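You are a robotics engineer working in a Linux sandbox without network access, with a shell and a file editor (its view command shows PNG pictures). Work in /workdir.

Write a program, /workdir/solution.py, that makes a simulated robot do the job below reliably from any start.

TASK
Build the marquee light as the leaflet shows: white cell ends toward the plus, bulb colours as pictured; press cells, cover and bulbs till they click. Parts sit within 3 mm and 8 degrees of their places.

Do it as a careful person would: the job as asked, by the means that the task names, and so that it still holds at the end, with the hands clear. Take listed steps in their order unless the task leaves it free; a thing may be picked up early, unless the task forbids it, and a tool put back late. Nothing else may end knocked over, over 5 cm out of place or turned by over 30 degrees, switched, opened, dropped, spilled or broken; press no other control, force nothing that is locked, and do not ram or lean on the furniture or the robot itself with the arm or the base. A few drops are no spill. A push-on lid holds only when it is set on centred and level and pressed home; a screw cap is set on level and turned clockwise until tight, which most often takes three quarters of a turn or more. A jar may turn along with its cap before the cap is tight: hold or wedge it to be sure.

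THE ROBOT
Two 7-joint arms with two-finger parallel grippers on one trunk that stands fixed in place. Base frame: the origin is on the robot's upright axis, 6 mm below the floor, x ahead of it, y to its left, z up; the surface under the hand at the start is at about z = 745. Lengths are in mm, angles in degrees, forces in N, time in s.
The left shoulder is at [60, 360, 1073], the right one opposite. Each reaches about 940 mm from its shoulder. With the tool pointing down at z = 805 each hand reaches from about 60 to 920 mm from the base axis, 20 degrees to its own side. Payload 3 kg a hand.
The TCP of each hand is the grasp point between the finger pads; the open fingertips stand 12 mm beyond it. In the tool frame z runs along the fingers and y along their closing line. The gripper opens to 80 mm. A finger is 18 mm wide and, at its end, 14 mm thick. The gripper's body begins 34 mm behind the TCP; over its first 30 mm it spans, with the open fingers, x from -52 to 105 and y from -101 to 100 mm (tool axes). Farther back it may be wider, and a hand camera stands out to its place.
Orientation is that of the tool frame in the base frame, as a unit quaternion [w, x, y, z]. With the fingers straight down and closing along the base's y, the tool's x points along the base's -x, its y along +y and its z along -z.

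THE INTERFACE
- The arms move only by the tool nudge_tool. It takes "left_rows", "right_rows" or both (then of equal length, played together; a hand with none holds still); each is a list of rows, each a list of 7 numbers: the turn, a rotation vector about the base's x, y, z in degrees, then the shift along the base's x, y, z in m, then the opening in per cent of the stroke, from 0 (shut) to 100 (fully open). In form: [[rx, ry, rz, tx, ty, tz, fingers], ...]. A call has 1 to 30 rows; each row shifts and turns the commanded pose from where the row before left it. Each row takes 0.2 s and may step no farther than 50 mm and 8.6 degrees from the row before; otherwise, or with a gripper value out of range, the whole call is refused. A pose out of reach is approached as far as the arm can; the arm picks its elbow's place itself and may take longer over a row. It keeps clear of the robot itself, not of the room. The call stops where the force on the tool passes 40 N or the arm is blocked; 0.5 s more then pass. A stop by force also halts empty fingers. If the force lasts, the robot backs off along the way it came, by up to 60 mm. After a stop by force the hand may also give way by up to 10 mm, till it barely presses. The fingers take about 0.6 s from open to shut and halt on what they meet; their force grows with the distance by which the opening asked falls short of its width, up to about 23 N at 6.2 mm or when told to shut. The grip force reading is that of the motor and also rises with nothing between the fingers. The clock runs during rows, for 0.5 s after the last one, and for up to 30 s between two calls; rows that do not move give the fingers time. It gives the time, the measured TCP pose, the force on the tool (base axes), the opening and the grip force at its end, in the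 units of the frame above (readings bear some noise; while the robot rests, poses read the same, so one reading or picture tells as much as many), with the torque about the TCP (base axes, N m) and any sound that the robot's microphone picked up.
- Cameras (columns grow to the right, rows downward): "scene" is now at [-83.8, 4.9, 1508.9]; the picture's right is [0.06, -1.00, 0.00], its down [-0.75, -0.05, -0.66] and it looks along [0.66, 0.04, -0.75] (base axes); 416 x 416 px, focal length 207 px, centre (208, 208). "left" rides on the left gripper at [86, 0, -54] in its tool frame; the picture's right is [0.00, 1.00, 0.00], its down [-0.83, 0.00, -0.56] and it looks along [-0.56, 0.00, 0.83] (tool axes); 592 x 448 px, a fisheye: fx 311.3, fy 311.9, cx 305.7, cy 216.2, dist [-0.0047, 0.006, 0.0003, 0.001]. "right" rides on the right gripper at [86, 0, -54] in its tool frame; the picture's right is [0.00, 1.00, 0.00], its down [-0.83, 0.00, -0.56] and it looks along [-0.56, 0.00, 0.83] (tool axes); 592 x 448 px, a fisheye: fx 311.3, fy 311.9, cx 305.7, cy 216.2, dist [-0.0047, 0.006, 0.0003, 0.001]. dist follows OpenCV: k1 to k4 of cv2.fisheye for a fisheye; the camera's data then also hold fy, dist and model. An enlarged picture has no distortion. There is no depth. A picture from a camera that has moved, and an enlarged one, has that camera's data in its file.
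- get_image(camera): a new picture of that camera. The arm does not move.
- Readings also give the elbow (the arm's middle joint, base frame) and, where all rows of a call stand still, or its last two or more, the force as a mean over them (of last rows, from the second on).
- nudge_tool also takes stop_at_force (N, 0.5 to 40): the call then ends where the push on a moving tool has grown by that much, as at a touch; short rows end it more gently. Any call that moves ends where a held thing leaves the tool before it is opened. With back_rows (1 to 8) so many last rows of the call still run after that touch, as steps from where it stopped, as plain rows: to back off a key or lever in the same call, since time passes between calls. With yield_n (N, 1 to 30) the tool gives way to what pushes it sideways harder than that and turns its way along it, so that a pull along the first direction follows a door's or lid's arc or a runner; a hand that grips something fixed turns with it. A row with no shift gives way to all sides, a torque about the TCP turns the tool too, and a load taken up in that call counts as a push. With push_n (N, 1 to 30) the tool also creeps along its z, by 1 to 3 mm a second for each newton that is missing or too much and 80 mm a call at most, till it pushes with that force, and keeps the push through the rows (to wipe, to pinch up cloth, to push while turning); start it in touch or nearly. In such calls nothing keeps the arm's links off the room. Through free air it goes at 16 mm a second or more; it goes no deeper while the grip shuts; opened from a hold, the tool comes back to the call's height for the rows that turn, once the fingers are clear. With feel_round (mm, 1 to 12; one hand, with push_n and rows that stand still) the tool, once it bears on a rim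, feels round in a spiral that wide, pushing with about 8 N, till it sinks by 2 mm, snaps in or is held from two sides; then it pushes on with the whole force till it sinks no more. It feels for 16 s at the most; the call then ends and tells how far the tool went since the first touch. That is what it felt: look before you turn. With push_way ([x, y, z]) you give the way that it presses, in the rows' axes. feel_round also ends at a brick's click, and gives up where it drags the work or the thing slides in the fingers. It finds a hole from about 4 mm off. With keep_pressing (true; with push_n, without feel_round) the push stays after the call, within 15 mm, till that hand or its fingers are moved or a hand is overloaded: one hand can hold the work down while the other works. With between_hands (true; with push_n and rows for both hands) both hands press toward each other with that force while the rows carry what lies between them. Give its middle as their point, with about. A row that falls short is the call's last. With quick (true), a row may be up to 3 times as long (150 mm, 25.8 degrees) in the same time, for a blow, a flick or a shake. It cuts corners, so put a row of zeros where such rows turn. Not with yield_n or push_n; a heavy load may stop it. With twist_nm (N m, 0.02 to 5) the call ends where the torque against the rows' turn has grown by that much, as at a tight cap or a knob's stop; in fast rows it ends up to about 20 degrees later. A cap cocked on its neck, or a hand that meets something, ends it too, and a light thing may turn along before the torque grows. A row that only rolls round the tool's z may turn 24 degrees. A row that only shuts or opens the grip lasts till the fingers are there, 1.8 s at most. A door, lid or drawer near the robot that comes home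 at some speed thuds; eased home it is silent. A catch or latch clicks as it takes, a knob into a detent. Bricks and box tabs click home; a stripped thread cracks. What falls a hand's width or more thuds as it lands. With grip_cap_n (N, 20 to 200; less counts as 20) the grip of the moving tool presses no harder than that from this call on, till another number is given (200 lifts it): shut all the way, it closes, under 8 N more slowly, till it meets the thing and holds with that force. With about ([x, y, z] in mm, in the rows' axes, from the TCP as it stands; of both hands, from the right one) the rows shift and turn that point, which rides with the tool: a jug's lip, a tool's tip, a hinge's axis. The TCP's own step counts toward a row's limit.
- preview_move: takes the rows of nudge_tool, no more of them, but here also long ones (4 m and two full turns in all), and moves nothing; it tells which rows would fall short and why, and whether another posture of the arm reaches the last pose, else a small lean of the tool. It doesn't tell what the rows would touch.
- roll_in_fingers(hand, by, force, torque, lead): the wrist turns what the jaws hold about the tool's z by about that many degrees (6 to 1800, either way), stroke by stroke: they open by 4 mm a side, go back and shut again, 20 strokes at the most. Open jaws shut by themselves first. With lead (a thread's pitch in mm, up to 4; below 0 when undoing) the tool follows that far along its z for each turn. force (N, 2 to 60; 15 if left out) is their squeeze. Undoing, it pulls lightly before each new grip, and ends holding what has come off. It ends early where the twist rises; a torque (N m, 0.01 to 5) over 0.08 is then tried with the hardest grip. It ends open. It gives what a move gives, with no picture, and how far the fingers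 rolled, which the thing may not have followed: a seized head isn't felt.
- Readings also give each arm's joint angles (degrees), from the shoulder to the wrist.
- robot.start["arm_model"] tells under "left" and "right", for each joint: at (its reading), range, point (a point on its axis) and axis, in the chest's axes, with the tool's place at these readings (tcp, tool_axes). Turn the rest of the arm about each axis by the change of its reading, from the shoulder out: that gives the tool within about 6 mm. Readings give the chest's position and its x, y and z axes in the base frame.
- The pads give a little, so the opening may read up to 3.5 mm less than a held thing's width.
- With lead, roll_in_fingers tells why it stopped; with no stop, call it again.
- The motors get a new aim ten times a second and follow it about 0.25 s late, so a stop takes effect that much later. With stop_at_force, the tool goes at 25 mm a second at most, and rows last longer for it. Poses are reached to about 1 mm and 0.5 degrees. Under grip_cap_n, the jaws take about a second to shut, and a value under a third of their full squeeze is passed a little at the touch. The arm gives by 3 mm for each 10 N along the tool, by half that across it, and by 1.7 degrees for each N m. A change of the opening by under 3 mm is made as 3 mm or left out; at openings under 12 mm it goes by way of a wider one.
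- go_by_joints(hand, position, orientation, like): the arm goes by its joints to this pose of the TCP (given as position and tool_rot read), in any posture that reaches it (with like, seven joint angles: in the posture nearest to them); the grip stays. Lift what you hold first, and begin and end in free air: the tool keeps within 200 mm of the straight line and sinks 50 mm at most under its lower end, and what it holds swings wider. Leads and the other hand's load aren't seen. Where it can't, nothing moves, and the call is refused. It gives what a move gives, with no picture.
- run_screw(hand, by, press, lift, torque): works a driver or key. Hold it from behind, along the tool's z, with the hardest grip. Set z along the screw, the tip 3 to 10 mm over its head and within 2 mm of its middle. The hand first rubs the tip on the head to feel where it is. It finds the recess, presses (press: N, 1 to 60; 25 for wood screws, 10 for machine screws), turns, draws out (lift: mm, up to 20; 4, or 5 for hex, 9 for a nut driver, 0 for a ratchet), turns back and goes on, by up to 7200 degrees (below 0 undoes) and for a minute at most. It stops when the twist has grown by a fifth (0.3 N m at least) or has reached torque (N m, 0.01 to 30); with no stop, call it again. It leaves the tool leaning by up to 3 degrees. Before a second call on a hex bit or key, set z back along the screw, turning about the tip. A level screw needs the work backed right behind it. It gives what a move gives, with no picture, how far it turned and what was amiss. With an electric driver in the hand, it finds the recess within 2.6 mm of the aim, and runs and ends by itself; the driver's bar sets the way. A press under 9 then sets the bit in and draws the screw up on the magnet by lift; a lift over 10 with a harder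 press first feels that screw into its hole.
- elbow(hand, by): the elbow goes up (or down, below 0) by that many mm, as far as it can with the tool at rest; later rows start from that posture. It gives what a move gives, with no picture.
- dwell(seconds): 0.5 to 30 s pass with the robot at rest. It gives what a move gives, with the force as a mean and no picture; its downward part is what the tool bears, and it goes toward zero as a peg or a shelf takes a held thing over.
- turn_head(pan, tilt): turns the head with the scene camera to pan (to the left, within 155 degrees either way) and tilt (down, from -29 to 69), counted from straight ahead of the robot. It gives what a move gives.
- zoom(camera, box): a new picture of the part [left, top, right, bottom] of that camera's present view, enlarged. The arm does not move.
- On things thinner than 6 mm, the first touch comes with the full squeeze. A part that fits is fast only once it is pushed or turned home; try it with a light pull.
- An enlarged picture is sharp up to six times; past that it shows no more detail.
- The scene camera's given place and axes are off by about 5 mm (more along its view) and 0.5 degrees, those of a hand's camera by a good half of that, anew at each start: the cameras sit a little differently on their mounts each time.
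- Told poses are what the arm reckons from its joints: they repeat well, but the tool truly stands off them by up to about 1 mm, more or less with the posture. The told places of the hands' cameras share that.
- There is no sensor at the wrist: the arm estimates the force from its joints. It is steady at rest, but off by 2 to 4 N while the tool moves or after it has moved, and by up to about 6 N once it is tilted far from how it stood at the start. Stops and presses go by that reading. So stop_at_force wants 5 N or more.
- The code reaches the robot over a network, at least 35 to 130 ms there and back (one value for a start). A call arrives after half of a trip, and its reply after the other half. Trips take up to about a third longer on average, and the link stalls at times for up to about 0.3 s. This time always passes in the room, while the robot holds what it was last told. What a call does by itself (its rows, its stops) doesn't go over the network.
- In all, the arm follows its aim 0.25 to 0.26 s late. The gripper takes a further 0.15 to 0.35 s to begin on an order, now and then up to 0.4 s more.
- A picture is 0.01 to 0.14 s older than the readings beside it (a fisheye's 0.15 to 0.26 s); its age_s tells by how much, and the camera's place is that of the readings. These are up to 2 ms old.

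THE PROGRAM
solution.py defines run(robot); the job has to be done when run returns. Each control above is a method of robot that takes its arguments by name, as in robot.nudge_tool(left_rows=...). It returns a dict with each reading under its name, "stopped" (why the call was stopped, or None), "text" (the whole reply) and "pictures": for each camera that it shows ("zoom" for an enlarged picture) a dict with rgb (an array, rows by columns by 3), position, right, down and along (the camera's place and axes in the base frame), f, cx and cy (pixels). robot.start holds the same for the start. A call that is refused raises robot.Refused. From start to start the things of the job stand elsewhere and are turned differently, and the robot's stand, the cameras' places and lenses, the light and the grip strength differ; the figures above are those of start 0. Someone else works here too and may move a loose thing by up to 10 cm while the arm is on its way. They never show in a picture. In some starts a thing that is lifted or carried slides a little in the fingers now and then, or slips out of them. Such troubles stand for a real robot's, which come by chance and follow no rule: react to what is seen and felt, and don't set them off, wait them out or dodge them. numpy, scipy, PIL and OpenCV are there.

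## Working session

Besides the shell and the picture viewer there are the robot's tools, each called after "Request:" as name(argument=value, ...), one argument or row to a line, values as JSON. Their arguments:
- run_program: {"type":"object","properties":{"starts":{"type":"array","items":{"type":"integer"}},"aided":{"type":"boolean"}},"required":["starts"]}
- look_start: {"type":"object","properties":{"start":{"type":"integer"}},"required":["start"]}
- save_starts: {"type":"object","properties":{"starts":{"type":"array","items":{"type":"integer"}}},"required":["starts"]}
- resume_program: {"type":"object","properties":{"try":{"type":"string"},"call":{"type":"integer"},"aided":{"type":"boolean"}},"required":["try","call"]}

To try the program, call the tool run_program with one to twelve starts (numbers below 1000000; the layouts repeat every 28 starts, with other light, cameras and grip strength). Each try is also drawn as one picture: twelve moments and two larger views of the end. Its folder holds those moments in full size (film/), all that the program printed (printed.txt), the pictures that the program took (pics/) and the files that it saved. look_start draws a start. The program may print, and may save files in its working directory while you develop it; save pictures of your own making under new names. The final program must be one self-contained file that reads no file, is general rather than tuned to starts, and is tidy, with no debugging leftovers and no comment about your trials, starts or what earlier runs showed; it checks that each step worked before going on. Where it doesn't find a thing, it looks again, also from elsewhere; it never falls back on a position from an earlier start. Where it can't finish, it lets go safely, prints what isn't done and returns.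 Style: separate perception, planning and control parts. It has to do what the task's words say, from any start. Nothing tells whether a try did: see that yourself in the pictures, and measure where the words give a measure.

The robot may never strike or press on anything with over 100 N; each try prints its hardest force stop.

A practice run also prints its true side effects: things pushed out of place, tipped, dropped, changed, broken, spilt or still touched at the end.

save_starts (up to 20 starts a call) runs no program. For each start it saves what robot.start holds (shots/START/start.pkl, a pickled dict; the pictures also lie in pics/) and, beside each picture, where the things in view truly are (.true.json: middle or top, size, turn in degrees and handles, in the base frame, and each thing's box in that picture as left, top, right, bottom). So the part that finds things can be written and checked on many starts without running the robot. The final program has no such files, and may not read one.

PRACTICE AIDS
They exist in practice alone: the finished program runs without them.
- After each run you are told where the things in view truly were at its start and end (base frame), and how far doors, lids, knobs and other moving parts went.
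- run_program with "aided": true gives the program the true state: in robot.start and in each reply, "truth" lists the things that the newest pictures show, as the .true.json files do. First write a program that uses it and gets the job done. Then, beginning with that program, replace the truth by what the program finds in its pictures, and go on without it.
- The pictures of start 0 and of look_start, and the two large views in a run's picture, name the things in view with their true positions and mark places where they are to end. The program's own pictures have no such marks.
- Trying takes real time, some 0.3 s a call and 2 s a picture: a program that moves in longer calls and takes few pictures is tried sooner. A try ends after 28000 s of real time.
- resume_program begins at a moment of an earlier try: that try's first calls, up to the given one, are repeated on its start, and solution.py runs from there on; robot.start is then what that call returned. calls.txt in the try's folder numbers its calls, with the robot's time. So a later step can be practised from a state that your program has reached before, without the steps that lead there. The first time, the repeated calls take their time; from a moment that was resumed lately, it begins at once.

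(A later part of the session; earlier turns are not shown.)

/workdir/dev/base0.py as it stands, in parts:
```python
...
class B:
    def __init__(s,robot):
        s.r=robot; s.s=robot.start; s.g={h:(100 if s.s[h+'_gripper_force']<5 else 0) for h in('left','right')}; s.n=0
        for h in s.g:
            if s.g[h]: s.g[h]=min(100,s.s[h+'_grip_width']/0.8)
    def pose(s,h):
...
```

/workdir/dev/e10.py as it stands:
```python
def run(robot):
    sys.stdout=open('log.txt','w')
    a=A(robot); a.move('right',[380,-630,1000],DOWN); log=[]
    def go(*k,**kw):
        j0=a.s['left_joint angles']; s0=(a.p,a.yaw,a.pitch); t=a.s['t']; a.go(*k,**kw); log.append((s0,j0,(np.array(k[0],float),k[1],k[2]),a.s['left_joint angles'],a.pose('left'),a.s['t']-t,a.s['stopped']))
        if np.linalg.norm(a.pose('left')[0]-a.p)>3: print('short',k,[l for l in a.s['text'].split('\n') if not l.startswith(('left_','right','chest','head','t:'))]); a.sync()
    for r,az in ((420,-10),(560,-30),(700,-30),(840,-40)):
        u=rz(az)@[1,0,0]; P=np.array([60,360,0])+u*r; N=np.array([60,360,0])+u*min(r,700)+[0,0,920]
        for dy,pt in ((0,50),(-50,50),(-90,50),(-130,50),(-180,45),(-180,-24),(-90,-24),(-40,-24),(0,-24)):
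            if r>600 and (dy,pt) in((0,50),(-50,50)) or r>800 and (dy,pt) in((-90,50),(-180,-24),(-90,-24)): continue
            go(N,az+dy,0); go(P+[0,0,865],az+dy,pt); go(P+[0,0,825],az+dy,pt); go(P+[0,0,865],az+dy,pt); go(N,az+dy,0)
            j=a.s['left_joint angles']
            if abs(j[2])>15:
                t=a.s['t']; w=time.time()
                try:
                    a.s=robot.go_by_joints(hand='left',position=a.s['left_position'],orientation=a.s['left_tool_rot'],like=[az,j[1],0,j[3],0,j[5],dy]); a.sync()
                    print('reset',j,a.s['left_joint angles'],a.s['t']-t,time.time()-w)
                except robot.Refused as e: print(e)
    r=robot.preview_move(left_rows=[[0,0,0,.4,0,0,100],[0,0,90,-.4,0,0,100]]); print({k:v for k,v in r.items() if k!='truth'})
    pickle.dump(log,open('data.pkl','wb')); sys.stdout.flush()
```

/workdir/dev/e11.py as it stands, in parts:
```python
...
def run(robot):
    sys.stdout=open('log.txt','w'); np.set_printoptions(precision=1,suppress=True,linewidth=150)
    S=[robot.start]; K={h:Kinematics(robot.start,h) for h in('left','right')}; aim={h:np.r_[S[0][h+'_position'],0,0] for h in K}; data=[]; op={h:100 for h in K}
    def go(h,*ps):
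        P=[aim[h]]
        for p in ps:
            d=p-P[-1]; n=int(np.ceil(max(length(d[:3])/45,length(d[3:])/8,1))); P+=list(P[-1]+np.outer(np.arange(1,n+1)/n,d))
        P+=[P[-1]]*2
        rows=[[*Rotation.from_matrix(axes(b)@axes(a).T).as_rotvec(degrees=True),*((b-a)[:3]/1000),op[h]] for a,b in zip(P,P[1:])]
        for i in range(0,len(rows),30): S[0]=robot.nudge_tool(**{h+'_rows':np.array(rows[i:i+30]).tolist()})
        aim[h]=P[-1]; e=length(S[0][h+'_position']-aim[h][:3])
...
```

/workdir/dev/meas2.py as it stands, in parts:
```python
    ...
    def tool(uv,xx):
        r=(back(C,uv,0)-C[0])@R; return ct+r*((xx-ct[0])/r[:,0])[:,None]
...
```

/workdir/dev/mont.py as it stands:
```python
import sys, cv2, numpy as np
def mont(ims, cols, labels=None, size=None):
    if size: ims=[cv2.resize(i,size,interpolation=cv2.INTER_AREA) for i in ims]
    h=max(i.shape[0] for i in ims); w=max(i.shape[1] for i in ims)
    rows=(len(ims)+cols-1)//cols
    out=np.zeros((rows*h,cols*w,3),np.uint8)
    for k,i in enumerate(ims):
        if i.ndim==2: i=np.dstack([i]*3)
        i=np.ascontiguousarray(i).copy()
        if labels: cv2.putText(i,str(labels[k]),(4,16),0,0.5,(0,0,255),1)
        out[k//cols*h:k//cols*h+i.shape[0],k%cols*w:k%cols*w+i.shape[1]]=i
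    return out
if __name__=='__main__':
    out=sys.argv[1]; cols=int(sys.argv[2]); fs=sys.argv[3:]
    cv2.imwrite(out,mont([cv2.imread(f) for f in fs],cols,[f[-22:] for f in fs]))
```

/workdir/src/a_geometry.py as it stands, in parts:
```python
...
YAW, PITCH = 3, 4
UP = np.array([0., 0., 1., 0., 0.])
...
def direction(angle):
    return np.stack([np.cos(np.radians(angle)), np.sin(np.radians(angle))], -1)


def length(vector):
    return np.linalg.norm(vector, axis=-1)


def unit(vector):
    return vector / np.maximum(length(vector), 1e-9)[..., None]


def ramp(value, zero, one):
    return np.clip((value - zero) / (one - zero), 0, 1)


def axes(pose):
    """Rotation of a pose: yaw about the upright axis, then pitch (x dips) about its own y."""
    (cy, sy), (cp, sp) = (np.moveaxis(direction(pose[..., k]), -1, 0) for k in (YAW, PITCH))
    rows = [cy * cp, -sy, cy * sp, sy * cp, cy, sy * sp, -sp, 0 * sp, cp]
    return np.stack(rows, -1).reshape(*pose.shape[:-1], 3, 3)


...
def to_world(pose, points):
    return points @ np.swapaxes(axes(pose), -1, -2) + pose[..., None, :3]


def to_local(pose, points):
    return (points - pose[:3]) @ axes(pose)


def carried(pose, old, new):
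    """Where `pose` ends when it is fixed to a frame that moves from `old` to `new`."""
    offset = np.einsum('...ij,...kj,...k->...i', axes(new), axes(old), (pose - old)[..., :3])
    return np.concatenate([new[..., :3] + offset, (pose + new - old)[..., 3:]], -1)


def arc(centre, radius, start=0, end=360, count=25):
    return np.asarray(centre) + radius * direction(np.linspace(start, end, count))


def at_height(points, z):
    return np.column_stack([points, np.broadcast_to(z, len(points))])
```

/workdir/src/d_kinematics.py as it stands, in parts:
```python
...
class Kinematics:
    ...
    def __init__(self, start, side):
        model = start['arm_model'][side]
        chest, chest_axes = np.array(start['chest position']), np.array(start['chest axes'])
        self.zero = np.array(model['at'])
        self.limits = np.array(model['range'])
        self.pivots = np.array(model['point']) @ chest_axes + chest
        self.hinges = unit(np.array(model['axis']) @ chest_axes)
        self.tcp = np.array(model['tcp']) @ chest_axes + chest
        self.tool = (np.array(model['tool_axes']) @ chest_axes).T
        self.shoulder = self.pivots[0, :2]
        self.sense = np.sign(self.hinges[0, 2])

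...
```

View /workdir/v/a.png

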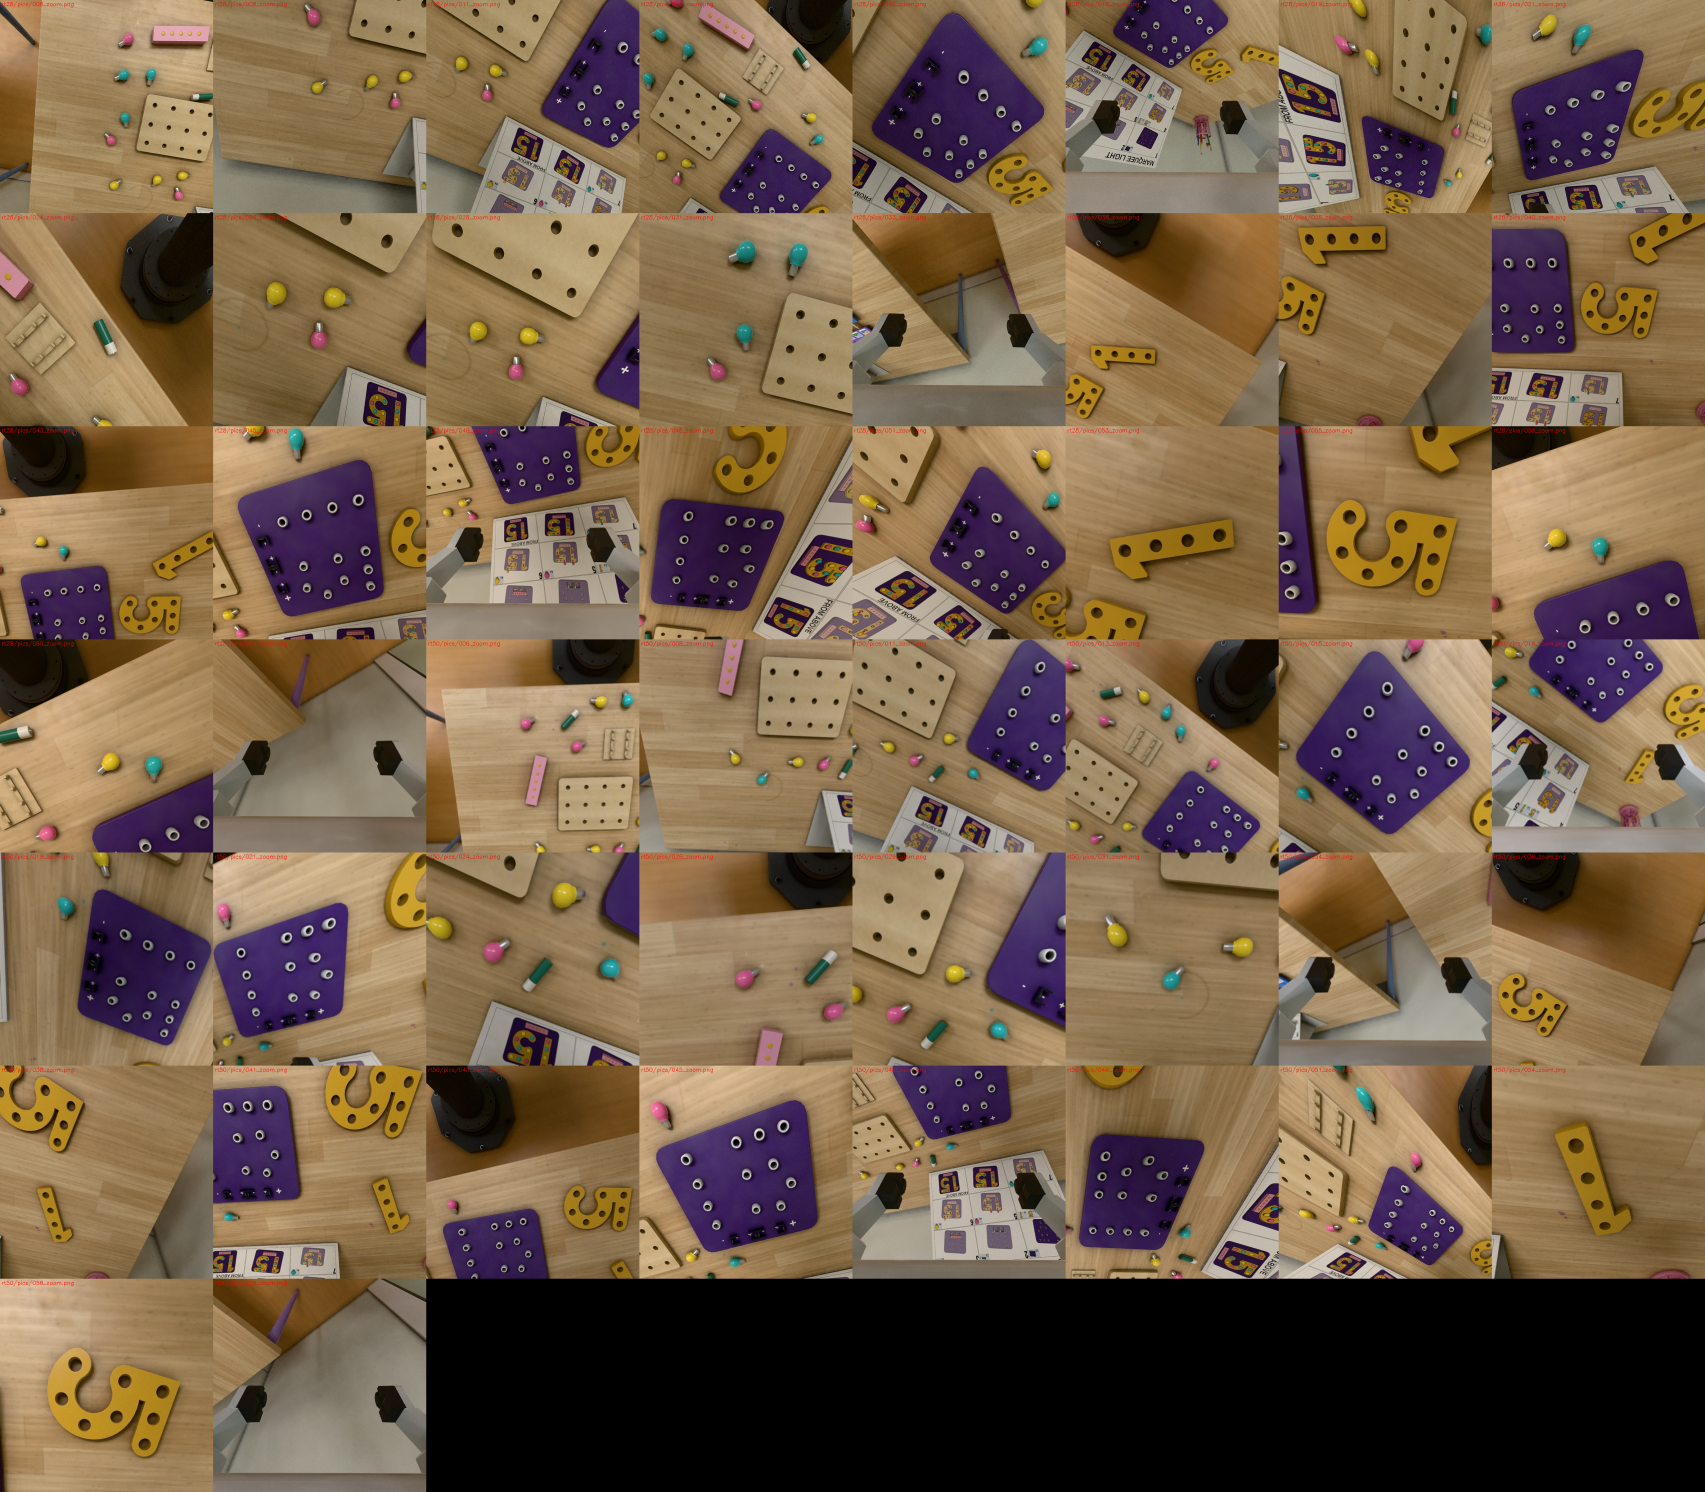

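```bash
cd /workdir/src && cat > b_models.py <<'E'


# ======================================================================================
# Models: visible edges.  Each gives points and tangents, with its paint to their left.
# ======================================================================================

def resample(loop, spacing):
    """Evenly spaced points and their tangents along a closed polygon."""
    sides = np.roll(loop, -1, 0) - loop
    ends = np.cumsum(length(sides))
    stations = np.arange(spacing / 2, ends[-1], spacing)
    index = np.searchsorted(ends, stations)
    tangents = unit(sides)[index]
    return (loop + sides)[index] - (ends[index] - stations)[:, None] * tangents, tangents


def faces_eye(points, tangents, eye):
    return ((eye - points) * np.cross(tangents, UP[:3])).sum(1) > 0


class Prism:
    """Silhouette of an upright prism over a counter-clockwise outline."""

    def __init__(self, paint, outline, height, spacing):
        self.paint, self.height = paint, height
        self.points, self.tangents = resample(at_height(outline, 0), spacing)

    def edges(self, eye):
        hidden_foot = ~faces_eye(self.points, self.tangents, eye)
        yield self.paint, at_height(self.points[:, :2], self.height * hidden_foot), self.tangents


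class Rims:
    """Level circles at which a top face ends; a negative radius is a hole."""

    def __init__(self, paint, centres, radius, height, whole=False):
        angles = np.arange(0, 360, 15)
        self.paint, self.whole = paint, whole
        self.points = at_height(np.vstack([c + abs(radius) * direction(angles) for c in centres]), height)
        self.tangents = at_height(np.tile(np.sign(radius) * direction(angles + 90), (len(centres), 1)), 0)

    def edges(self, eye):
        sharp = self.whole | ~faces_eye(self.points, self.tangents, eye)
        yield self.paint, self.points[sharp], self.tangents[sharp]


class Turned:
    """Silhouette of convex sections round the x axis, each a paint and a list of (x, radius)."""

    def __init__(self, *sections):
        ring = direction(np.arange(0, 360, 7.5))
        self.sections = [(paint, np.array([[x, *(r * d)] for x, r in profile for d in ring]))
                         for paint, profile in sections]

    def edges(self, eye):
        ahead = unit(-eye)
        right = unit(np.cross(ahead, [.1, 1, .2]))
        frame = np.array([right, np.cross(right, ahead), ahead]).T

        def flat(points):
            rays = (points - eye) @ frame
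            return (length(eye) * rays[:, :2] / rays[:, 2:]).astype(np.float32)

        hulls = [cloud[cv2.convexHull(flat(cloud), returnPoints=False).ravel()] for _, cloud in self.sections]
        for (paint, _), hull in zip(self.sections, hulls):
            points, tangents = resample(hull, 1.2)
            others = [flat(other) for other in hulls if other is not hull]
            outside = [all(cv2.pointPolygonTest(other, spot.tolist(), True) < -.3 for other in others)
                       for spot in flat(points)]
            if paint:
                yield paint, points[outside], tangents[outside]


class Band:
    """The visible half of a circle round the x axis, with the paint on its -x side."""

    def __init__(self, paint, x, radius):
        self.paint = paint
        self.normals = np.insert(direction(np.arange(0, 360, 7.5)), 0, 0, 1)
        self.points = radius * self.normals + [x, 0, 0]

    def edges(self, eye):
        front = (unit(eye - self.points) * self.normals).sum(1) > .25
        yield self.paint, self.points[front], np.cross(self.normals[front], [1, 0, 0])


# ======================================================================================
# Models: the kit
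# ======================================================================================

def rectangle(half_x, half_y, corner=0., centre=(0, 0)):
    quarters = zip([(1, 1), (-1, 1), (-1, -1), (1, -1)], range(0, 360, 90))
    return np.vstack([arc(centre + np.multiply(sign, [half_x - corner, half_y - corner]), corner,
                          start, start + 90, 5 if corner else 1) for sign, start in quarters])


def block(centre, half_x, half_y, top, corner=0., bevel=0.):
    """An obstacle that stands up to `top`, with rounded upright corners and top edges."""
    return [*centre, half_x, half_y, top, corner, bevel]


@dataclass(eq=False)
class Kind:
    name: str
    count: int
    patches: list           # (paint, outline, holes) as seen from above
    top: float              # height of those patches over the origin
    edges: list
    blocks: list
    rest: float = 0.        # height of the origin over what the thing lies on
    symmetry: int = 360
    depth: float = 0.       # how far it sinks into its seat
    clicks: bool = True

    def __post_init__(self):
        self.outline = np.vstack([outline for _, outline, _ in self.patches])
        self.blocks = np.array(self.blocks, float)
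        self.size = length(np.abs(self.blocks[:, :2]) + self.blocks[:, 2:4]).max()
        self.paint = self.patches[0][0]


@dataclass(eq=False)
class Thing:
    kind: Kind
    pose: np.ndarray
    seat: np.ndarray = None                         # its place in the board's frame, once fitted
    failed: list = field(default_factory=list)      # tool poses at which taking it went wrong


SOCKET_COLOURS = {
    (-72, 86): 'pink', (-72, 43): 'yellow', (-72, -1): 'teal', (-72, -44): 'pink',
    (14, 86): 'pink', (51, 86): 'teal', (88, 86): 'yellow', (15, 34): 'yellow',
    (62.2, 36.9): 'teal', (85, -2.6): 'pink', (59.5, -40.4): 'yellow', (13.2, -33): 'teal'}
SOCKETS = np.array(list(SOCKET_COLOURS))
BOARD_TOP, SOCKET_TOP, CLIP_TOP, CLIP_Y = 16., 30., 27., -90.2
GLOBE_RADIUS, LYING_PITCH, GLOBE_OVER_HOLE = 11., 16., 12.
ONE_MIDDLE, FIVE_MIDDLE = np.array([-72., 21.]), np.array([42., -1.])
ONE_OUTLINE = np.array([(-90, -62), (-54, -62), (-54, 104), (-90, 104), (-112, 85), (-112, 62), (-90, 70)])
FIVE_OUTLINE = np.vstack([
    arc((88, 86), 18, -90, 90), [(-4, 104)], arc((14, 34), 18, 180, 308), arc(FIVE_MIDDLE, 25, 128, -132),
    arc((13.2, -33), 18, 48, 228), arc(FIVE_MIDDLE, 61, -132, 99.4, 40), [(32, 68)]])
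RACK_HOLES = 47. * np.array(list(product((-1.5, -.5, .5, 1.5), (-1, 0, 1))))
CRADLE_POSTS = np.array(list(product((-30, -11.7, 11.7, 30), (-18, 18))))
GLOBE_PROFILE = arc((0, 0), GLOBE_RADIUS, 70, 180, 12)


def numeral(name, outline, sockets, middle):
    outline, holes = outline - middle, sockets - middle
    border, along = resample(outline, 7)
    inset = border + 5 * along[:, ::-1] * [-1, 1]
    return Kind(name, 1, [('gold', outline, [arc(hole, 7) for hole in holes])], 12,
                [Prism('gold', outline, 12, 2.5), Rims('bright', holes, -8.6, 12, whole=True)],
                [block(c, 5.5, 5.5, 12, 5.5) for c in inset] + [block(c, 18, 18, 12, 18) for c in holes],
                depth=SOCKET_TOP - BOARD_TOP, clicks=False)


def bulb(colour):
    body = Turned((colour, [*GLOBE_PROFILE, (7, 8.9), (10, 6.8)]), (colour, [(9, 6.8), (12.5, 6.8)]))
    return Kind(f'{colour} bulb', 4, [(colour, arc((0, 0), 11.3), [])], 0, [body],
                [block((0, 0), 11, 11, 11, 11, 11), block((14, 0), 11, 5.5, 2, 3, 3)],
                rest=GLOBE_RADIUS, symmetry=1, depth=12)


BOARD = Kind('board', 1, [('purple', rectangle(126, 114, 20), [arc(s, 8) for s in SOCKETS])], BOARD_TOP,
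             [Prism('purple', rectangle(126, 114, 20), BOARD_TOP, 4),
              Rims('bright', SOCKETS, 7.7, SOCKET_TOP), Rims('bright', SOCKETS, -5.15, SOCKET_TOP)],
             [block((0, 0), 126, 114, BOARD_TOP, 20), *(block(s, 8, 8, SOCKET_TOP, 8) for s in SOCKETS),
              *(block((x, CLIP_Y), half, 10.5, CLIP_TOP) for x, half in ((-50, 8), (0, 16), (50, 8)))])
ONE = numeral('numeral one', ONE_OUTLINE, SOCKETS[:4], ONE_MIDDLE)
FIVE = numeral('numeral five', FIVE_OUTLINE, SOCKETS[4:], FIVE_MIDDLE)
COVER = Kind('cover', 1, [('pink', rectangle(61.8, 14.7), [])], 16,
             [Prism('pink', rectangle(61.8, 14.7), 19, 2),
              Rims('gold', [(x, 0) for x in range(-40, 41, 20)], 4, 19.3, whole=True)],
             [block((0, 0), 61.8, 14.7, 19)], symmetry=180, depth=CLIP_TOP - BOARD_TOP)
CELL = Kind('cell', 2, [('teal', rectangle(18, 7, centre=(-7, 0)), []), ('grey', rectangle(6.5, 7, centre=(17.5, 0)), [])], 0,
            [Turned(('teal', [(-25, 7), (11, 7)]), ('grey', [(11, 7), (24, 7)])), Band('teal', 11, 7)],
            [block((0, 0), 25, 7, 7, 4, 4)], rest=7, depth=CLIP_TOP - BOARD_TOP)
BULBS = [bulb(colour) for colour in ('pink', 'yellow', 'teal')]
RACK = Kind('rack', 1, [('shade', arc(hole, 5.5), []) for hole in RACK_HOLES], 14, [],
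            [block((0, 0), 95, 72, 14, 6)], symmetry=180)
CRADLE = Kind('cradle', 1, [('shade', rectangle(37.5, 37.5), [rectangle(34.5, 34.5)]),
                            *(('shade', rectangle(32, 4.5, centre=(0, y)), []) for y in (-18, 18))], 5, [],
              [block((0, 0), 36, 36, 4), *(block((0, y), 32, 2.5, 7) for y in (-18, 18)),
               *(block(post, 2, 2.5, 14) for post in CRADLE_POSTS)], symmetry=180)
PARTS = [FIVE, ONE, COVER, CELL, *BULBS]

# The leaflet's steps: each kind of part with its seats, as poses in the board's frame.
STEPS = [
    (CELL, [(x, CLIP_Y, BOARD_TOP + CELL.rest, 0, 0) for x in (-28.9, 28.9)]),
    (COVER, [(0, CLIP_Y, BOARD_TOP, 0, 0)]),
    (FIVE, [(*FIVE_MIDDLE, BOARD_TOP, 0, 0)]),
    (ONE, [(*ONE_MIDDLE, BOARD_TOP, 0, 0)]),
    *((kind, [(*socket, SOCKET_TOP + GLOBE_OVER_HOLE, 0, 90)
              for socket, colour in SOCKET_COLOURS.items() if colour == kind.paint]) for kind in BULBS)]


# ======================================================================================
# Models: the hand, in the tool frame
# ======================================================================================

FULL_OPENING, FINGER_HALF_WIDTH, FINGERTIP = 80., 8.7, 12.
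CAMERA_PLACE = np.array([86., 0., -54.])
# Side view of one finger as (distance outward from its pad, z).
FINGER_PROFILE = np.array([(-1, 12), (13, 12), (16, -7), (37, -28), (44, -45), (14, -45), (16, -26), (-1, -8)])


def finger_edges(width):
    """Sharp edges of the open pads as (points, tangents), the lighter side to their left."""
    points, tangents = [], []
    for side in (-1, 1):
        for outward in np.linspace(2.5, 7, 10):
            y = side * (width / 2 + outward)
            points += [(FINGER_HALF_WIDTH, y, 9.37), (-FINGER_HALF_WIDTH, y, -5.7)]
            tangents += [(0, 1, 0), (0, -1, 0)]
        for z in np.linspace(-4.5, -1.5, 10):
            points.append((FINGER_HALF_WIDTH, side * (width / 2 + 9.4), z))
            tangents.append((0, 0, -side))
    return np.array(points), np.array(tangents, float)
E
cat > c_perception.py <<'E'


# ======================================================================================
# Perception: pictures
# ======================================================================================

def paint_share(rgb, paint):
    """How much each pixel looks like a paint, from 0 to 1, whatever its brightness."""
    red, green, blue = np.moveaxis(np.log(rgb + 8.), -1, 0)
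    a, b = red - green, blue - green
    if paint == 'purple':
        return ramp(b, 0, .3) * ramp(b - a, -.3, -.1) * ramp(a, -.1, .1)
    if paint == 'gold':
        return ramp(b, -.55, -.85) * ramp(a + .4 * b, .1, -.02)
    if paint == 'yellow':
        return ramp(b, -.55, -.85) * ramp(a + .4 * b, 0, -.12)
    if paint == 'pink':
        return ramp(a + b, .05, .35) * ramp(a - b, 0, .12)
    if paint == 'teal':
        return ramp(a, -.05, -.4)
    if paint == 'grey':
        return ramp(np.hypot(a, b), .32, .2)
    if paint == 'bright':
        return green
    ground = cv2.medianBlur(np.ascontiguousarray(rgb[..., 0]), 15)
    return ramp(np.log(ground + 8.) - red, .04, .3)


class View:
    """One enlarged picture of a hand camera, with where the camera and the hand stood."""

    def __init__(self, picture, tcp, tool, width, mount):
        self.rgb = picture['rgb']
        self.smooth = cv2.GaussianBlur(self.rgb.astype(np.float32), (0, 0), .8)
        self.focal = picture['f']
        self.centre = np.array([picture['cx'], picture['cy']]) - .5
        self.told_eye = np.array(picture['position'])
        self.told_axes = np.array([picture[name] for name in ('right', 'down', 'along')]).T
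        self.tcp, self.tool, self.width = tcp, tool, width
        self.correct(mount)
        self.clear = self._clear_of_hand()

    def correct(self, mount):
        """Applies the camera's mounting error: a shift and a rotation vector in the tool frame."""
        self.eye = self.told_eye + self.tool @ mount[:3]
        self.axes = Rotation.from_rotvec(self.tool @ mount[3:], degrees=True).as_matrix() @ self.told_axes

    def project(self, points):
        rays = (points - self.eye) @ self.axes
        return self.centre + self.focal * rays[..., :2] / np.maximum(rays[..., 2:], 1)

    def scale(self, points):
        """Pixels per mm at these points."""
        return self.focal / np.maximum((points - self.eye) @ self.axes[:, 2], 1)

    def slide(self, point, z):
        """The point at height z that shows where `point` shows."""
        return self.eye + (point - self.eye) * (z - self.eye[2]) / (point[2] - self.eye[2])

    def sees(self, points):
        u, v = np.moveaxis(np.clip(self.project(points), 0, len(self.clear) - 1).astype(int), -1, 0)
        return self.clear[v, u]

    def colours(self, pixels):
        grid = np.float32(pixels).reshape(-1, pixels.shape[-2], 2)
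        found = cv2.remap(self.smooth, grid, None, cv2.INTER_LINEAR, borderMode=cv2.BORDER_REPLICATE)
        return found.reshape(*pixels.shape[:-1], 3)

    def share(self, points, paint):
        return paint_share(self.colours(self.project(points)), paint)

    def _clear_of_hand(self):
        mask = np.zeros(self.rgb.shape[:2], np.uint8)
        mask[4:-4, 4:-4] = 1
        pieces = [list(product((-20, 21), (-102, 102), (-36, -70)))]
        for side, corners in product((-1, 1), ([0, 1, 2, 7], [2, 3, 6, 7], [3, 4, 5, 6])):
            pieces.append([(x, side * (self.width / 2 + y), z) for y, z in FINGER_PROFILE[corners] for x in (-10, 10)])
        for piece in pieces:
            pixels = self.project(self.tcp + np.array(piece) @ self.tool.T).astype(np.int32)
            cv2.fillConvexPoly(mask, cv2.convexHull(pixels), 0)
        return mask > 0


# ======================================================================================
# Perception: measuring a thing by its edges
# ======================================================================================

@dataclass
class Match:
    """Model points with the picture edges that were found for them."""
    view: View
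    points: np.ndarray
    pixels: np.ndarray
    normals: np.ndarray
    scale: np.ndarray
    sought: int

    def misses(self, world):
        return ((self.pixels - self.view.project(world)) * self.normals).sum(1) / self.scale


def match_edges(view, paint, points, world, tangents, reach):
    """Looks across each edge, up to `reach` mm either way, for where the paint ends."""
    visible = view.sees(world)
    if visible.sum() < 3:
        return None
    points, world, tangents = points[visible], world[visible], tangents[visible]
    pixels, scale = view.project(world), view.scale(world)
    normals = unit(view.project(world + .1 * tangents) - pixels)[:, ::-1] * [-1, 1]
    span = np.maximum(reach * scale, 2.5)[:, None]
    offsets = np.arange(-np.ceil(span.max()) - 6, np.ceil(span.max()) + 6.1, .5)
    profile = view.colours(pixels[:, None] + offsets[:, None] * normals[:, None])
    drop = -7.5 * ndimage.gaussian_filter1d(paint_share(profile, paint), 3, axis=1, order=1)
    response = np.maximum(drop, 0) * np.exp(-.5 * (offsets / span) ** 2)
    if reach <= 1:
        response = ramp(drop, .05, .3) * length(ndimage.gaussian_filter1d(profile, 1.2, axis=1, order=1))
    best = np.clip((response * (np.abs(offsets) <= span)).argmax(1), 1, len(offsets) - 2)
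    rows = np.arange(len(best))
    before, peak, after = (response[rows, best + k] for k in (-1, 0, 1))
    found = (drop[rows, best] > .12) & (peak >= np.maximum(before, after))
    shift = offsets[best] + .25 * (after - before) / np.maximum(2 * peak - before - after, 1e-6)
    pixels = pixels + shift[:, None] * normals
    return Match(view, points[found], pixels[found], normals[found], scale[found], len(found))


def match_thing(edges, pose, views, reach):
    matches = [match_edges(view, paint, points, to_world(pose, points), tangents @ axes(pose).T, reach)
               for view in views for shape in edges
               for paint, points, tangents in shape.edges(to_local(pose, view.eye))]
    return [match for match in matches if match]


def solve(misses, values, spread, tolerance):
    """Robust least squares; `spread` is how far each value is expected to lie from zero."""
    for _ in range(4):
        error = misses(values)
        slope = np.array([misses(values + .01 * step) - error for step in np.eye(len(values))]) / .01
        weighted = slope / (tolerance ** 2 + error ** 2) / 4 / (1 + (error / tolerance / 3) ** 2)
        values = values - np.linalg.solve(weighted @ slope.T + np.diag(spread ** -2.),
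                                          weighted @ error + values / spread ** 2)
    return values


def measure(edges, guess, views, spread, reaches=(5, 2.5, 1, .6)):
    """The pose that lays the edges onto the pictures, and the share of them that was found there.

    A last unknown takes up how much blur makes all outlines seem too wide or too narrow.
    """
    change, spread = np.zeros(6), np.array([*spread, .2])

    def misses(values):
        return np.hstack([m.misses(to_world(guess + values[:5], m.points)) - values[5] for m in matches])

    for reach in reaches:
        matches = match_thing(edges, guess + change[:5], views, reach)
        if not matches:
            return guess, 0.
        change = solve(misses, change, spread, max(reach / 3, .2))
    close = np.abs(misses(change)) < np.maximum(.5, 1.2 / np.hstack([m.scale for m in matches]))
    return guess + change[:5], close.sum() / max(sum(m.sought for m in matches), 20)


def calibrate(views, board):
    """A hand camera's mounting error and the board's pose, from pictures of it and of the pads."""
    change, spread = np.zeros(11), np.array([4, 4, 4, .5, .5, .5, 10, 10, 10, 5, .2])

    def misses(values):
        for view in views:
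            view.correct(values[:6])
        pose = board + [*values[6:10], 0]
        return np.hstack([(m.misses(to_world(pose, m.points)) - values[10]) / 2 for m in on_board]
                         + [2 * m.misses(m.points) for m in on_pads])

    for reach in (8, 5, 2.5, 1, 1, .6):
        on_board, on_pads = match_thing(BOARD.edges, board + [*change[6:10], 0], views, reach), []
        for view in views:
            points, tangents = (part @ view.tool.T for part in finger_edges(view.width))
            match = match_edges(view, 'bright', points + view.tcp, points + view.tcp, tangents, min(reach, 4))
            on_pads += [match] if match else []
        change = solve(misses, change, spread, max(reach / 3, .2))
        misses(change)
    return change[:6], board + [*change[6:10], 0]


# ======================================================================================
# Perception: finding things
# ======================================================================================

CELL_SIZE = 1.5
LEAST_SCORE = {BOARD: .4, RACK: .5, CRADLE: .12}


@lru_cache(maxsize=None)
def stencils(kind, yaw):
    """For each paint of a kind, weights that reward it on the thing and punish it around."""
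    half = int(length(kind.outline).max() / CELL_SIZE) + 6
    turn = axes(np.array([0, 0, 0, yaw, 0.]))[:2, :2]
    inside = {}
    for paint, outline, holes in kind.patches:
        loops = [np.int32(16 * (half + loop @ turn.T / CELL_SIZE)) for loop in (outline, *holes)]
        cv2.fillPoly(inside.setdefault(paint, np.zeros((2 * half + 1,) * 2, np.uint8)), loops, 1, shift=4)
    area = sum(int(mask.sum()) for mask in inside.values())
    weights = {}
    for paint, mask in inside.items():
        around = ndimage.binary_dilation(mask, iterations=4) & (mask == 0)
        weights[paint] = np.float32(mask - around * (mask.sum() / around.sum())) / area
    return weights


class TopView:
    """The pictures laid out on a level plane, as if seen from straight above."""

    def __init__(self, views, low, high, z):
        self.views, self.low, self.z = views, np.array(low, float), z
        xs, ys = (np.arange(a, b, CELL_SIZE) for a, b in zip(low, high))
        points = np.dstack([*np.meshgrid(xs, ys), np.full((len(ys), len(xs)), z)])
        steepness = np.array([view.sees(points) * unit(view.eye - points)[..., 2] for view in views])
        self.source, self.seen = steepness.argmax(0), steepness.max(0) > 0
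        self.rgb = np.zeros(points.shape, np.uint8)
        for index, view in enumerate(views):
            self.rgb[self.source == index] = view.colours(view.project(points))[self.source == index]
        self.unexplained = self.seen.astype(np.uint8)

    def cells(self, points):
        return np.int32(np.round((points[..., :2] - self.low) / CELL_SIZE))

    def shows(self, thing):
        columns, rows = self.cells(to_world(thing.pose, at_height(thing.kind.outline, 0))).T
        return ndimage.map_coordinates(self.seen.view(np.uint8), [rows, columns], order=0).mean() > .8

    def explain(self, thing, margin=4):
        """Takes a thing out of the further search."""
        outlines = [outline for _, outline, _ in thing.kind.patches]
        for outline in outlines if thing.kind.edges else [rectangle(*thing.kind.blocks[0, 2:4])]:
            loop = [self.cells(to_world(thing.pose * [1, 1, 1, 1, 0], at_height(outline, 0)))]
            cv2.fillPoly(self.unexplained, loop, 0)
            cv2.polylines(self.unexplained, loop, True, 0, int(2 * margin / CELL_SIZE))

    def sightings(self, kind):
        """Yields places that look like this kind, best first, as (pose, view)."""
        shares = {paint: np.float32(paint_share(self.rgb, paint) * self.unexplained) for paint in stencils(kind, 0)}
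        if shares[kind.paint].sum() < .4 * (stencils(kind, 0)[kind.paint] > 0).sum() and kind is not CRADLE:
            return
        best, yaws = np.zeros(self.seen.shape, np.float32), np.zeros(self.seen.shape)
        for yaw in range(0, kind.symmetry, 4 if kind.size > 50 else 10):
            score = sum(cv2.filter2D(shares[paint], -1, weights, borderType=cv2.BORDER_CONSTANT)
                        for paint, weights in stencils(kind, yaw).items())
            yaws[score > best] = yaw
            best = np.maximum(best, score)
        for _ in range(kind.count + 3):
            _, score, _, (column, row) = cv2.minMaxLoc(best)
            if score < LEAST_SCORE.get(kind, .42):
                return
            self.score = score
            place = self.low + CELL_SIZE * np.array([column, row])
            yield np.array([*place, self.z, yaws[row, column], 0]), self.views[self.source[row, column]]
            cv2.circle(best, (column, row), int(.7 * kind.size / CELL_SIZE), 0, -1)

    def tall_things(self):
        """Cells that show neither wood, nor floor, nor a known thing: the leaflet, a cup, walls."""
        foreign = (paint_share(self.rgb, 'grey') > .8) | (paint_share(self.rgb, 'pink') > .5)
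        foreign &= (self.rgb[..., 0] > 70) & (self.unexplained > 0)
        closed = cv2.morphologyEx(foreign.astype(np.uint8), cv2.MORPH_CLOSE, np.ones((5, 5)))
        cores = cv2.morphologyEx(closed, cv2.MORPH_OPEN, np.ones((11, 11)))
        return ndimage.binary_propagation(cores, mask=cv2.morphologyEx(closed, cv2.MORPH_OPEN, np.ones((3, 3))))


NECK_SPOTS = np.array([(x, *(r * d)) for x, r in ((9.5, 6.5), (11.5, 6), (11.5, 3))
                       for d in direction(np.arange(0, 360, 30))])
STEM_SPOTS = np.array([(x, *(2.5 * d)) for x in range(15, 24, 2) for d in direction(np.arange(0, 360, 60))])


def stem_evidence(kind, poses, view):
    """How well a picture shows a bulb's neck and stem where each pose would have them."""
    total = 0
    for spots, paint, neutral in ((NECK_SPOTS, kind.paint, .5), (STEM_SPOTS, 'grey', .2)):
        world = to_world(poses, spots)
        beside_globe = length(np.cross(unit(world - view.eye), poses[:, None, :3] - view.eye)) > GLOBE_RADIUS + .4
        total = total + ((view.share(world, paint) - neutral) * beside_globe * view.sees(world)).mean(1)
    return total


class World:
    """What is known of the table and the things on it."""

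    def __init__(self, board):
        self.board = Thing(BOARD, board)
        self.table = board[2]
        self.things = [self.board]
        self.area = self.room = self.room_origin = None

    def loose(self, kind):
        return [thing for thing in self.things if thing.kind is kind and thing.seat is None]

    def on_board(self, seat):
        return carried(np.array(seat, float), np.zeros(5), self.board.pose)

    def move_board(self, pose):
        self.board.pose = pose
        for thing in self.things:
            if thing.seat is not None:
                thing.pose = self.on_board(thing.seat)

    def room_at(self, points):
        """Distance to the nearest tall thing."""
        cells = np.moveaxis((points[..., 1::-1] - self.room_origin[::-1]) / CELL_SIZE, -1, 0)
        return ndimage.map_coordinates(self.room, cells.reshape(2, -1), order=1, mode='nearest').reshape(cells.shape[1:])

    def ground_at(self, point):
        """Height of the flat top that lies under a point."""
        tops = [self.table]
        for thing in self.things:
            if thing.kind in (BOARD, RACK, CRADLE, ONE, FIVE):
                _, _, half_x, half_y, top, _, _ = thing.kind.blocks[0]
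                outline = thing.kind.outline if thing.kind.edges else rectangle(half_x, half_y)
                if cv2.pointPolygonTest(np.float32(outline), to_local(thing.pose, point)[:2].tolist(), False) > 0:
                    tops.append(thing.pose[2] + top)
        return max(tops)

    def take_in(self, views, low, high):
        """Brings the things within a rectangle of the table up to date with these pictures."""
        top = TopView(views, low, high, self.table + GLOBE_RADIUS)
        for thing in self.things:
            if thing.seat is not None and thing.kind is not CELL:
                self.fitted_mask = None
        for kind in (RACK, *PARTS, CRADLE):
            if kind is CRADLE:
                for thing in self.things:
                    if thing.kind is not CRADLE:
                        top.explain(thing, 5 if thing.kind is CELL else 12)
            found = []
            for pose, view in top.sightings(kind):
                thing = self._confirm(kind, pose, view, found)
                if thing and top.shows(thing):
                    thing.score = top.score
                    found.append(thing)
                if len(found) == kind.count:
                    break
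            self._merge(kind, found, top)
            for thing in self.loose(kind) if kind in (FIVE, ONE, COVER, CELL) else []:
                top.explain(thing, 2)
        return top

    def map_room(self, top):
        """Notes where tall things stand, and the part of the table that the kit lay on."""
        for thing in self.things:
            top.explain(thing, 16)
        self.room = CELL_SIZE * ndimage.distance_transform_edt(~top.tall_things())
        self.room_origin = top.low
        if self.area is None:
            corners = np.vstack([to_world(t.pose, at_height(t.kind.outline, 0)) for t in self.things])
            self.area = cv2.convexHull(np.float32(corners[:, :2]))

    def refine(self, kind, pose, views):
        """Measures a loose part; on the bare table its height and slant are known beforehand."""
        raised = pose[2] - kind.rest - self.table > 2
        uncertain = raised or kind is CELL
        if kind in BULBS and pose[PITCH] > 60:
            return measure(kind.edges, pose, views, (5, 5, 1, .01, .01))
        return measure(kind.edges, pose, views, (5, 5, 3 if uncertain else .3, 10, 4 if uncertain else .1))

    def _confirm(self, kind, pose, view, found):
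        """Checks a sighting against the picture's edges; gives the thing, or None."""
        seen = pose[:3].copy()
        ground = self.ground_at(view.slide(seen, seen[2] + 8)) if kind in (CELL, *BULBS) else self.table
        pose[:3] = view.slide(seen, ground + kind.rest + kind.top) - kind.top * UP[:3]
        if not kind.edges:
            return Thing(kind, pose)
        others = found + [t for t in self.things if t.kind is kind and t.seat is not None]
        if any(length(view.slide(t.pose[:3], seen[2]) - seen) < .5 * kind.size for t in others):
            return None
        if kind in BULBS:
            pose = self._bulb_pose(kind, pose, view)
        pose, support = self.refine(kind, pose, [view])
        thing = Thing(kind, pose)
        thing.support = support
        return thing if support > .55 else None

    def _bulb_pose(self, kind, pose, view):
        globe = Turned((kind.paint, arc((0, 0), GLOBE_RADIUS, 0, 180, 19)))
        pose, _ = measure([globe], pose, [view], (5, 5, .3, .01, .01), (3, 1.5, .6))
        lying = np.array([[*pose[:3], yaw, LYING_PITCH] for yaw in range(0, 360, 5)])
        evidence = ndimage.gaussian_filter1d(stem_evidence(kind, lying, view), 1, mode='wrap')
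        for rack in self.loose(RACK):
            holes = to_world(rack.pose, at_height(RACK_HOLES, RACK.top + GLOBE_OVER_HOLE))
            standing = np.array([*view.slide(pose[:3], holes[0, 2]), 0, 90])
            if length(holes - standing[:3]).min() < 5:
                return standing
        return lying[evidence.argmax()]

    def _merge(self, kind, found, top):
        """Known things take their new poses; those that should have shown and didn't are dropped."""
        known, current = self.loose(kind), []
        for thing in found:
            same = [t for t in known if t not in current and length(t.pose[:2] - thing.pose[:2]) < 15]
            if same:
                same[0].pose = thing.pose
            current.append(same[0] if same else thing)
        current += [t for t in known if t not in current and not top.shows(t)]
        self.things = [t for t in self.things if t not in known] + current[:1 if kind.count == 1 else None]
E
cd ../dev && cat > lib.py <<'E'
import sys,pickle,glob,time
sys.path.insert(0,'/workdir/dev')
exec(''.join(open(f).read() for f in sorted(glob.glob('/workdir/src/[a-z]_*.py'))))
from mont import mont
np.set_printoptions(precision=2,suppress=True,linewidth=170)
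def quat(q): return Rotation.from_quat([*q[1:],q[0]]).as_matrix()
def load(s):
    return pickle.load(open(sorted(glob.glob(f'/workdir/sv/{s}.pkl'))[-1],'rb'))
def mkview(d,mount=np.zeros(6)):
    p=dict(d['pic'])
    if 'reading' not in d: return View(p,d['pose'][0],d['pose'][1],d['w'],mount)
    p['rgb']=cv2.imdecode(p['rgb'],1); r=d['reading']; h=d['side']
    return View(p,np.array(r[h+'_position']),quat(r[h+'_tool_rot']),r[h+'_grip_width'],mount)
def draw(view,items,mask=False,k=1,crop=None):
    im=np.ascontiguousarray(view.rgb[...,::-1])
    if mask: im[~view.clear]=im[~view.clear]//2+np.uint8([60,0,0])
    im=cv2.resize(im,None,fx=k,fy=k,interpolation=cv2.INTER_CUBIC); U=[]
    for kind,pose in items:
        P=[p for s in kind.edges for _,p,_ in s.edges(to_local(pose,view.eye))] or [at_height(resample(rectangle(*b[2:4],centre=b[:2]),2)[0],b[4]) for b in kind.blocks]
        uv=(view.project(to_world(pose,np.vstack(P)))+.5)*k-.5; U.append(uv)
        for u in np.clip(uv,-9999,9999): cv2.circle(im,tuple(np.int32(u*16).tolist()),14,(0,255,0),-1,cv2.LINE_AA,4)
    if crop:
        U=np.vstack(U); c=(U.min(0)+U.max(0))/2; s=int(np.ptp(U,axis=0).max()*1.15); im=cv2.resize(cv2.getRectSubPix(im,(s,s),tuple(c.tolist())),(crop,crop),interpolation=cv2.INTER_AREA)
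    return im
E
mkdir -p ../sv; for s in 28 30 32 50; do cp ../runs/015_start$s/data.pkl ../sv/$s.pkl; done
cat > t1.py <<'E'
from lib import *
D=pickle.load(open('data27.pkl','rb')); HE=pickle.load(open('ba.pkl','rb'))[:6]; print(HE)
for I in ((0,1,5,13),(0,1),(0,1,2,3,*range(5,21)),(0,*range(5,21))):
    m,b=calibrate([mkview(D[i]) for i in I],np.array([555,331,745,102,0.])); print(m,b)
ims=[]
for kind,pose,I in ((BOARD,b,(9,18)),(FIVE,carried(np.r_[FIVE_MIDDLE,0,0,0],np.zeros(5),np.array([649,706.6,749,-142,0])),(28,29)),(ONE,carried(np.r_[ONE_MIDDLE,0,0,0],np.zeros(5),np.array([462.6,876.1,749,91.5,0])),(31,32)),(COVER,[441.4,70.9,749,106.7,0],(36,38,37)),(CELL,[510,156,760,24,0],(33,34,35)),(BULBS[0],[404.1,281.9,760,77,16],(42,43,44))):
    V=[mkview(D[i],HE) for i in I]; p,s=measure(kind.edges,np.array(pose,float),V,(5,5,3,5,3)); print(kind.name,p,s,*[measure(kind.edges,p,[v],(5,5,3,5,.1))[0][:4]-p[:4] for v in V])
    ims+=[draw(v,[(kind,p)],True,2,500 if kind!=BOARD else None) for v in V[:2]]
cv2.imwrite('../v/a.png',mont(ims,4,size=(450,450)))
E
python3 t1.py
```

```text
[-0.19 -1.86 -4.03  0.05  0.31 -0.11]
[ 0.17 -1.3  -4.43 -0.02  0.25  0.29] [551.76 333.66 748.63 103.53   0.  ]
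[-0.42 -0.5  -0.5   0.15  0.25  0.12] [550.06 334.15 744.25 103.78   0.  ]
[ 0.07 -1.85 -3.99  0.07  0.23 -0.13] [551.76 334.1  748.72 103.93   0.  ]
[-0.04 -1.93 -3.95  0.05  0.26 -0.14] [551.77 334.1  748.82 103.93   0.  ]
board [551.65 334.05 749.56 103.92  -0.1 ] 0.7879213483146067 [ 0.55  0.18 -0.26  0.04] [-0.05  0.    0.3  -0.09]
numeral five [ 616.52  683.47  749.35 -142.06   -0.06] 0.7791411042944786 [ 0.06 -0.11  0.19 -0.09] [-0.17  0.2   0.41  0.07]
numeral one [443.43 803.33 749.53  91.49   0.1 ] 0.822992700729927 [ 0.1  -0.18  0.33 -0.06] [-0.07  0.03  0.08  0.09]
cover [441.13  70.7  749.34 106.8   -0.03] 0.952912019826518 [-0.15 -0.33 -0.81  0.02] [ 0.36  0.23 -0.44  0.07] [ 0.13  0.14 -0.54 -0.06]
cell [509.81 156.23 761.78  24.3   -0.3 ] 0.6477832512315271 [ 0.02  0.99 -2.93  0.05] [ 0.57  2.23 -3.    0.19] [-1.45 -0.97 -0.68  0.04]
pink bulb [404.16 281.93 761.37  76.53  18.03] 0.7835497835497836 [-0.31  0.37  0.99  0.94] [0.05 0.05 1.21 0.58] [-0.75 -1.85  2.48  0.05]
```

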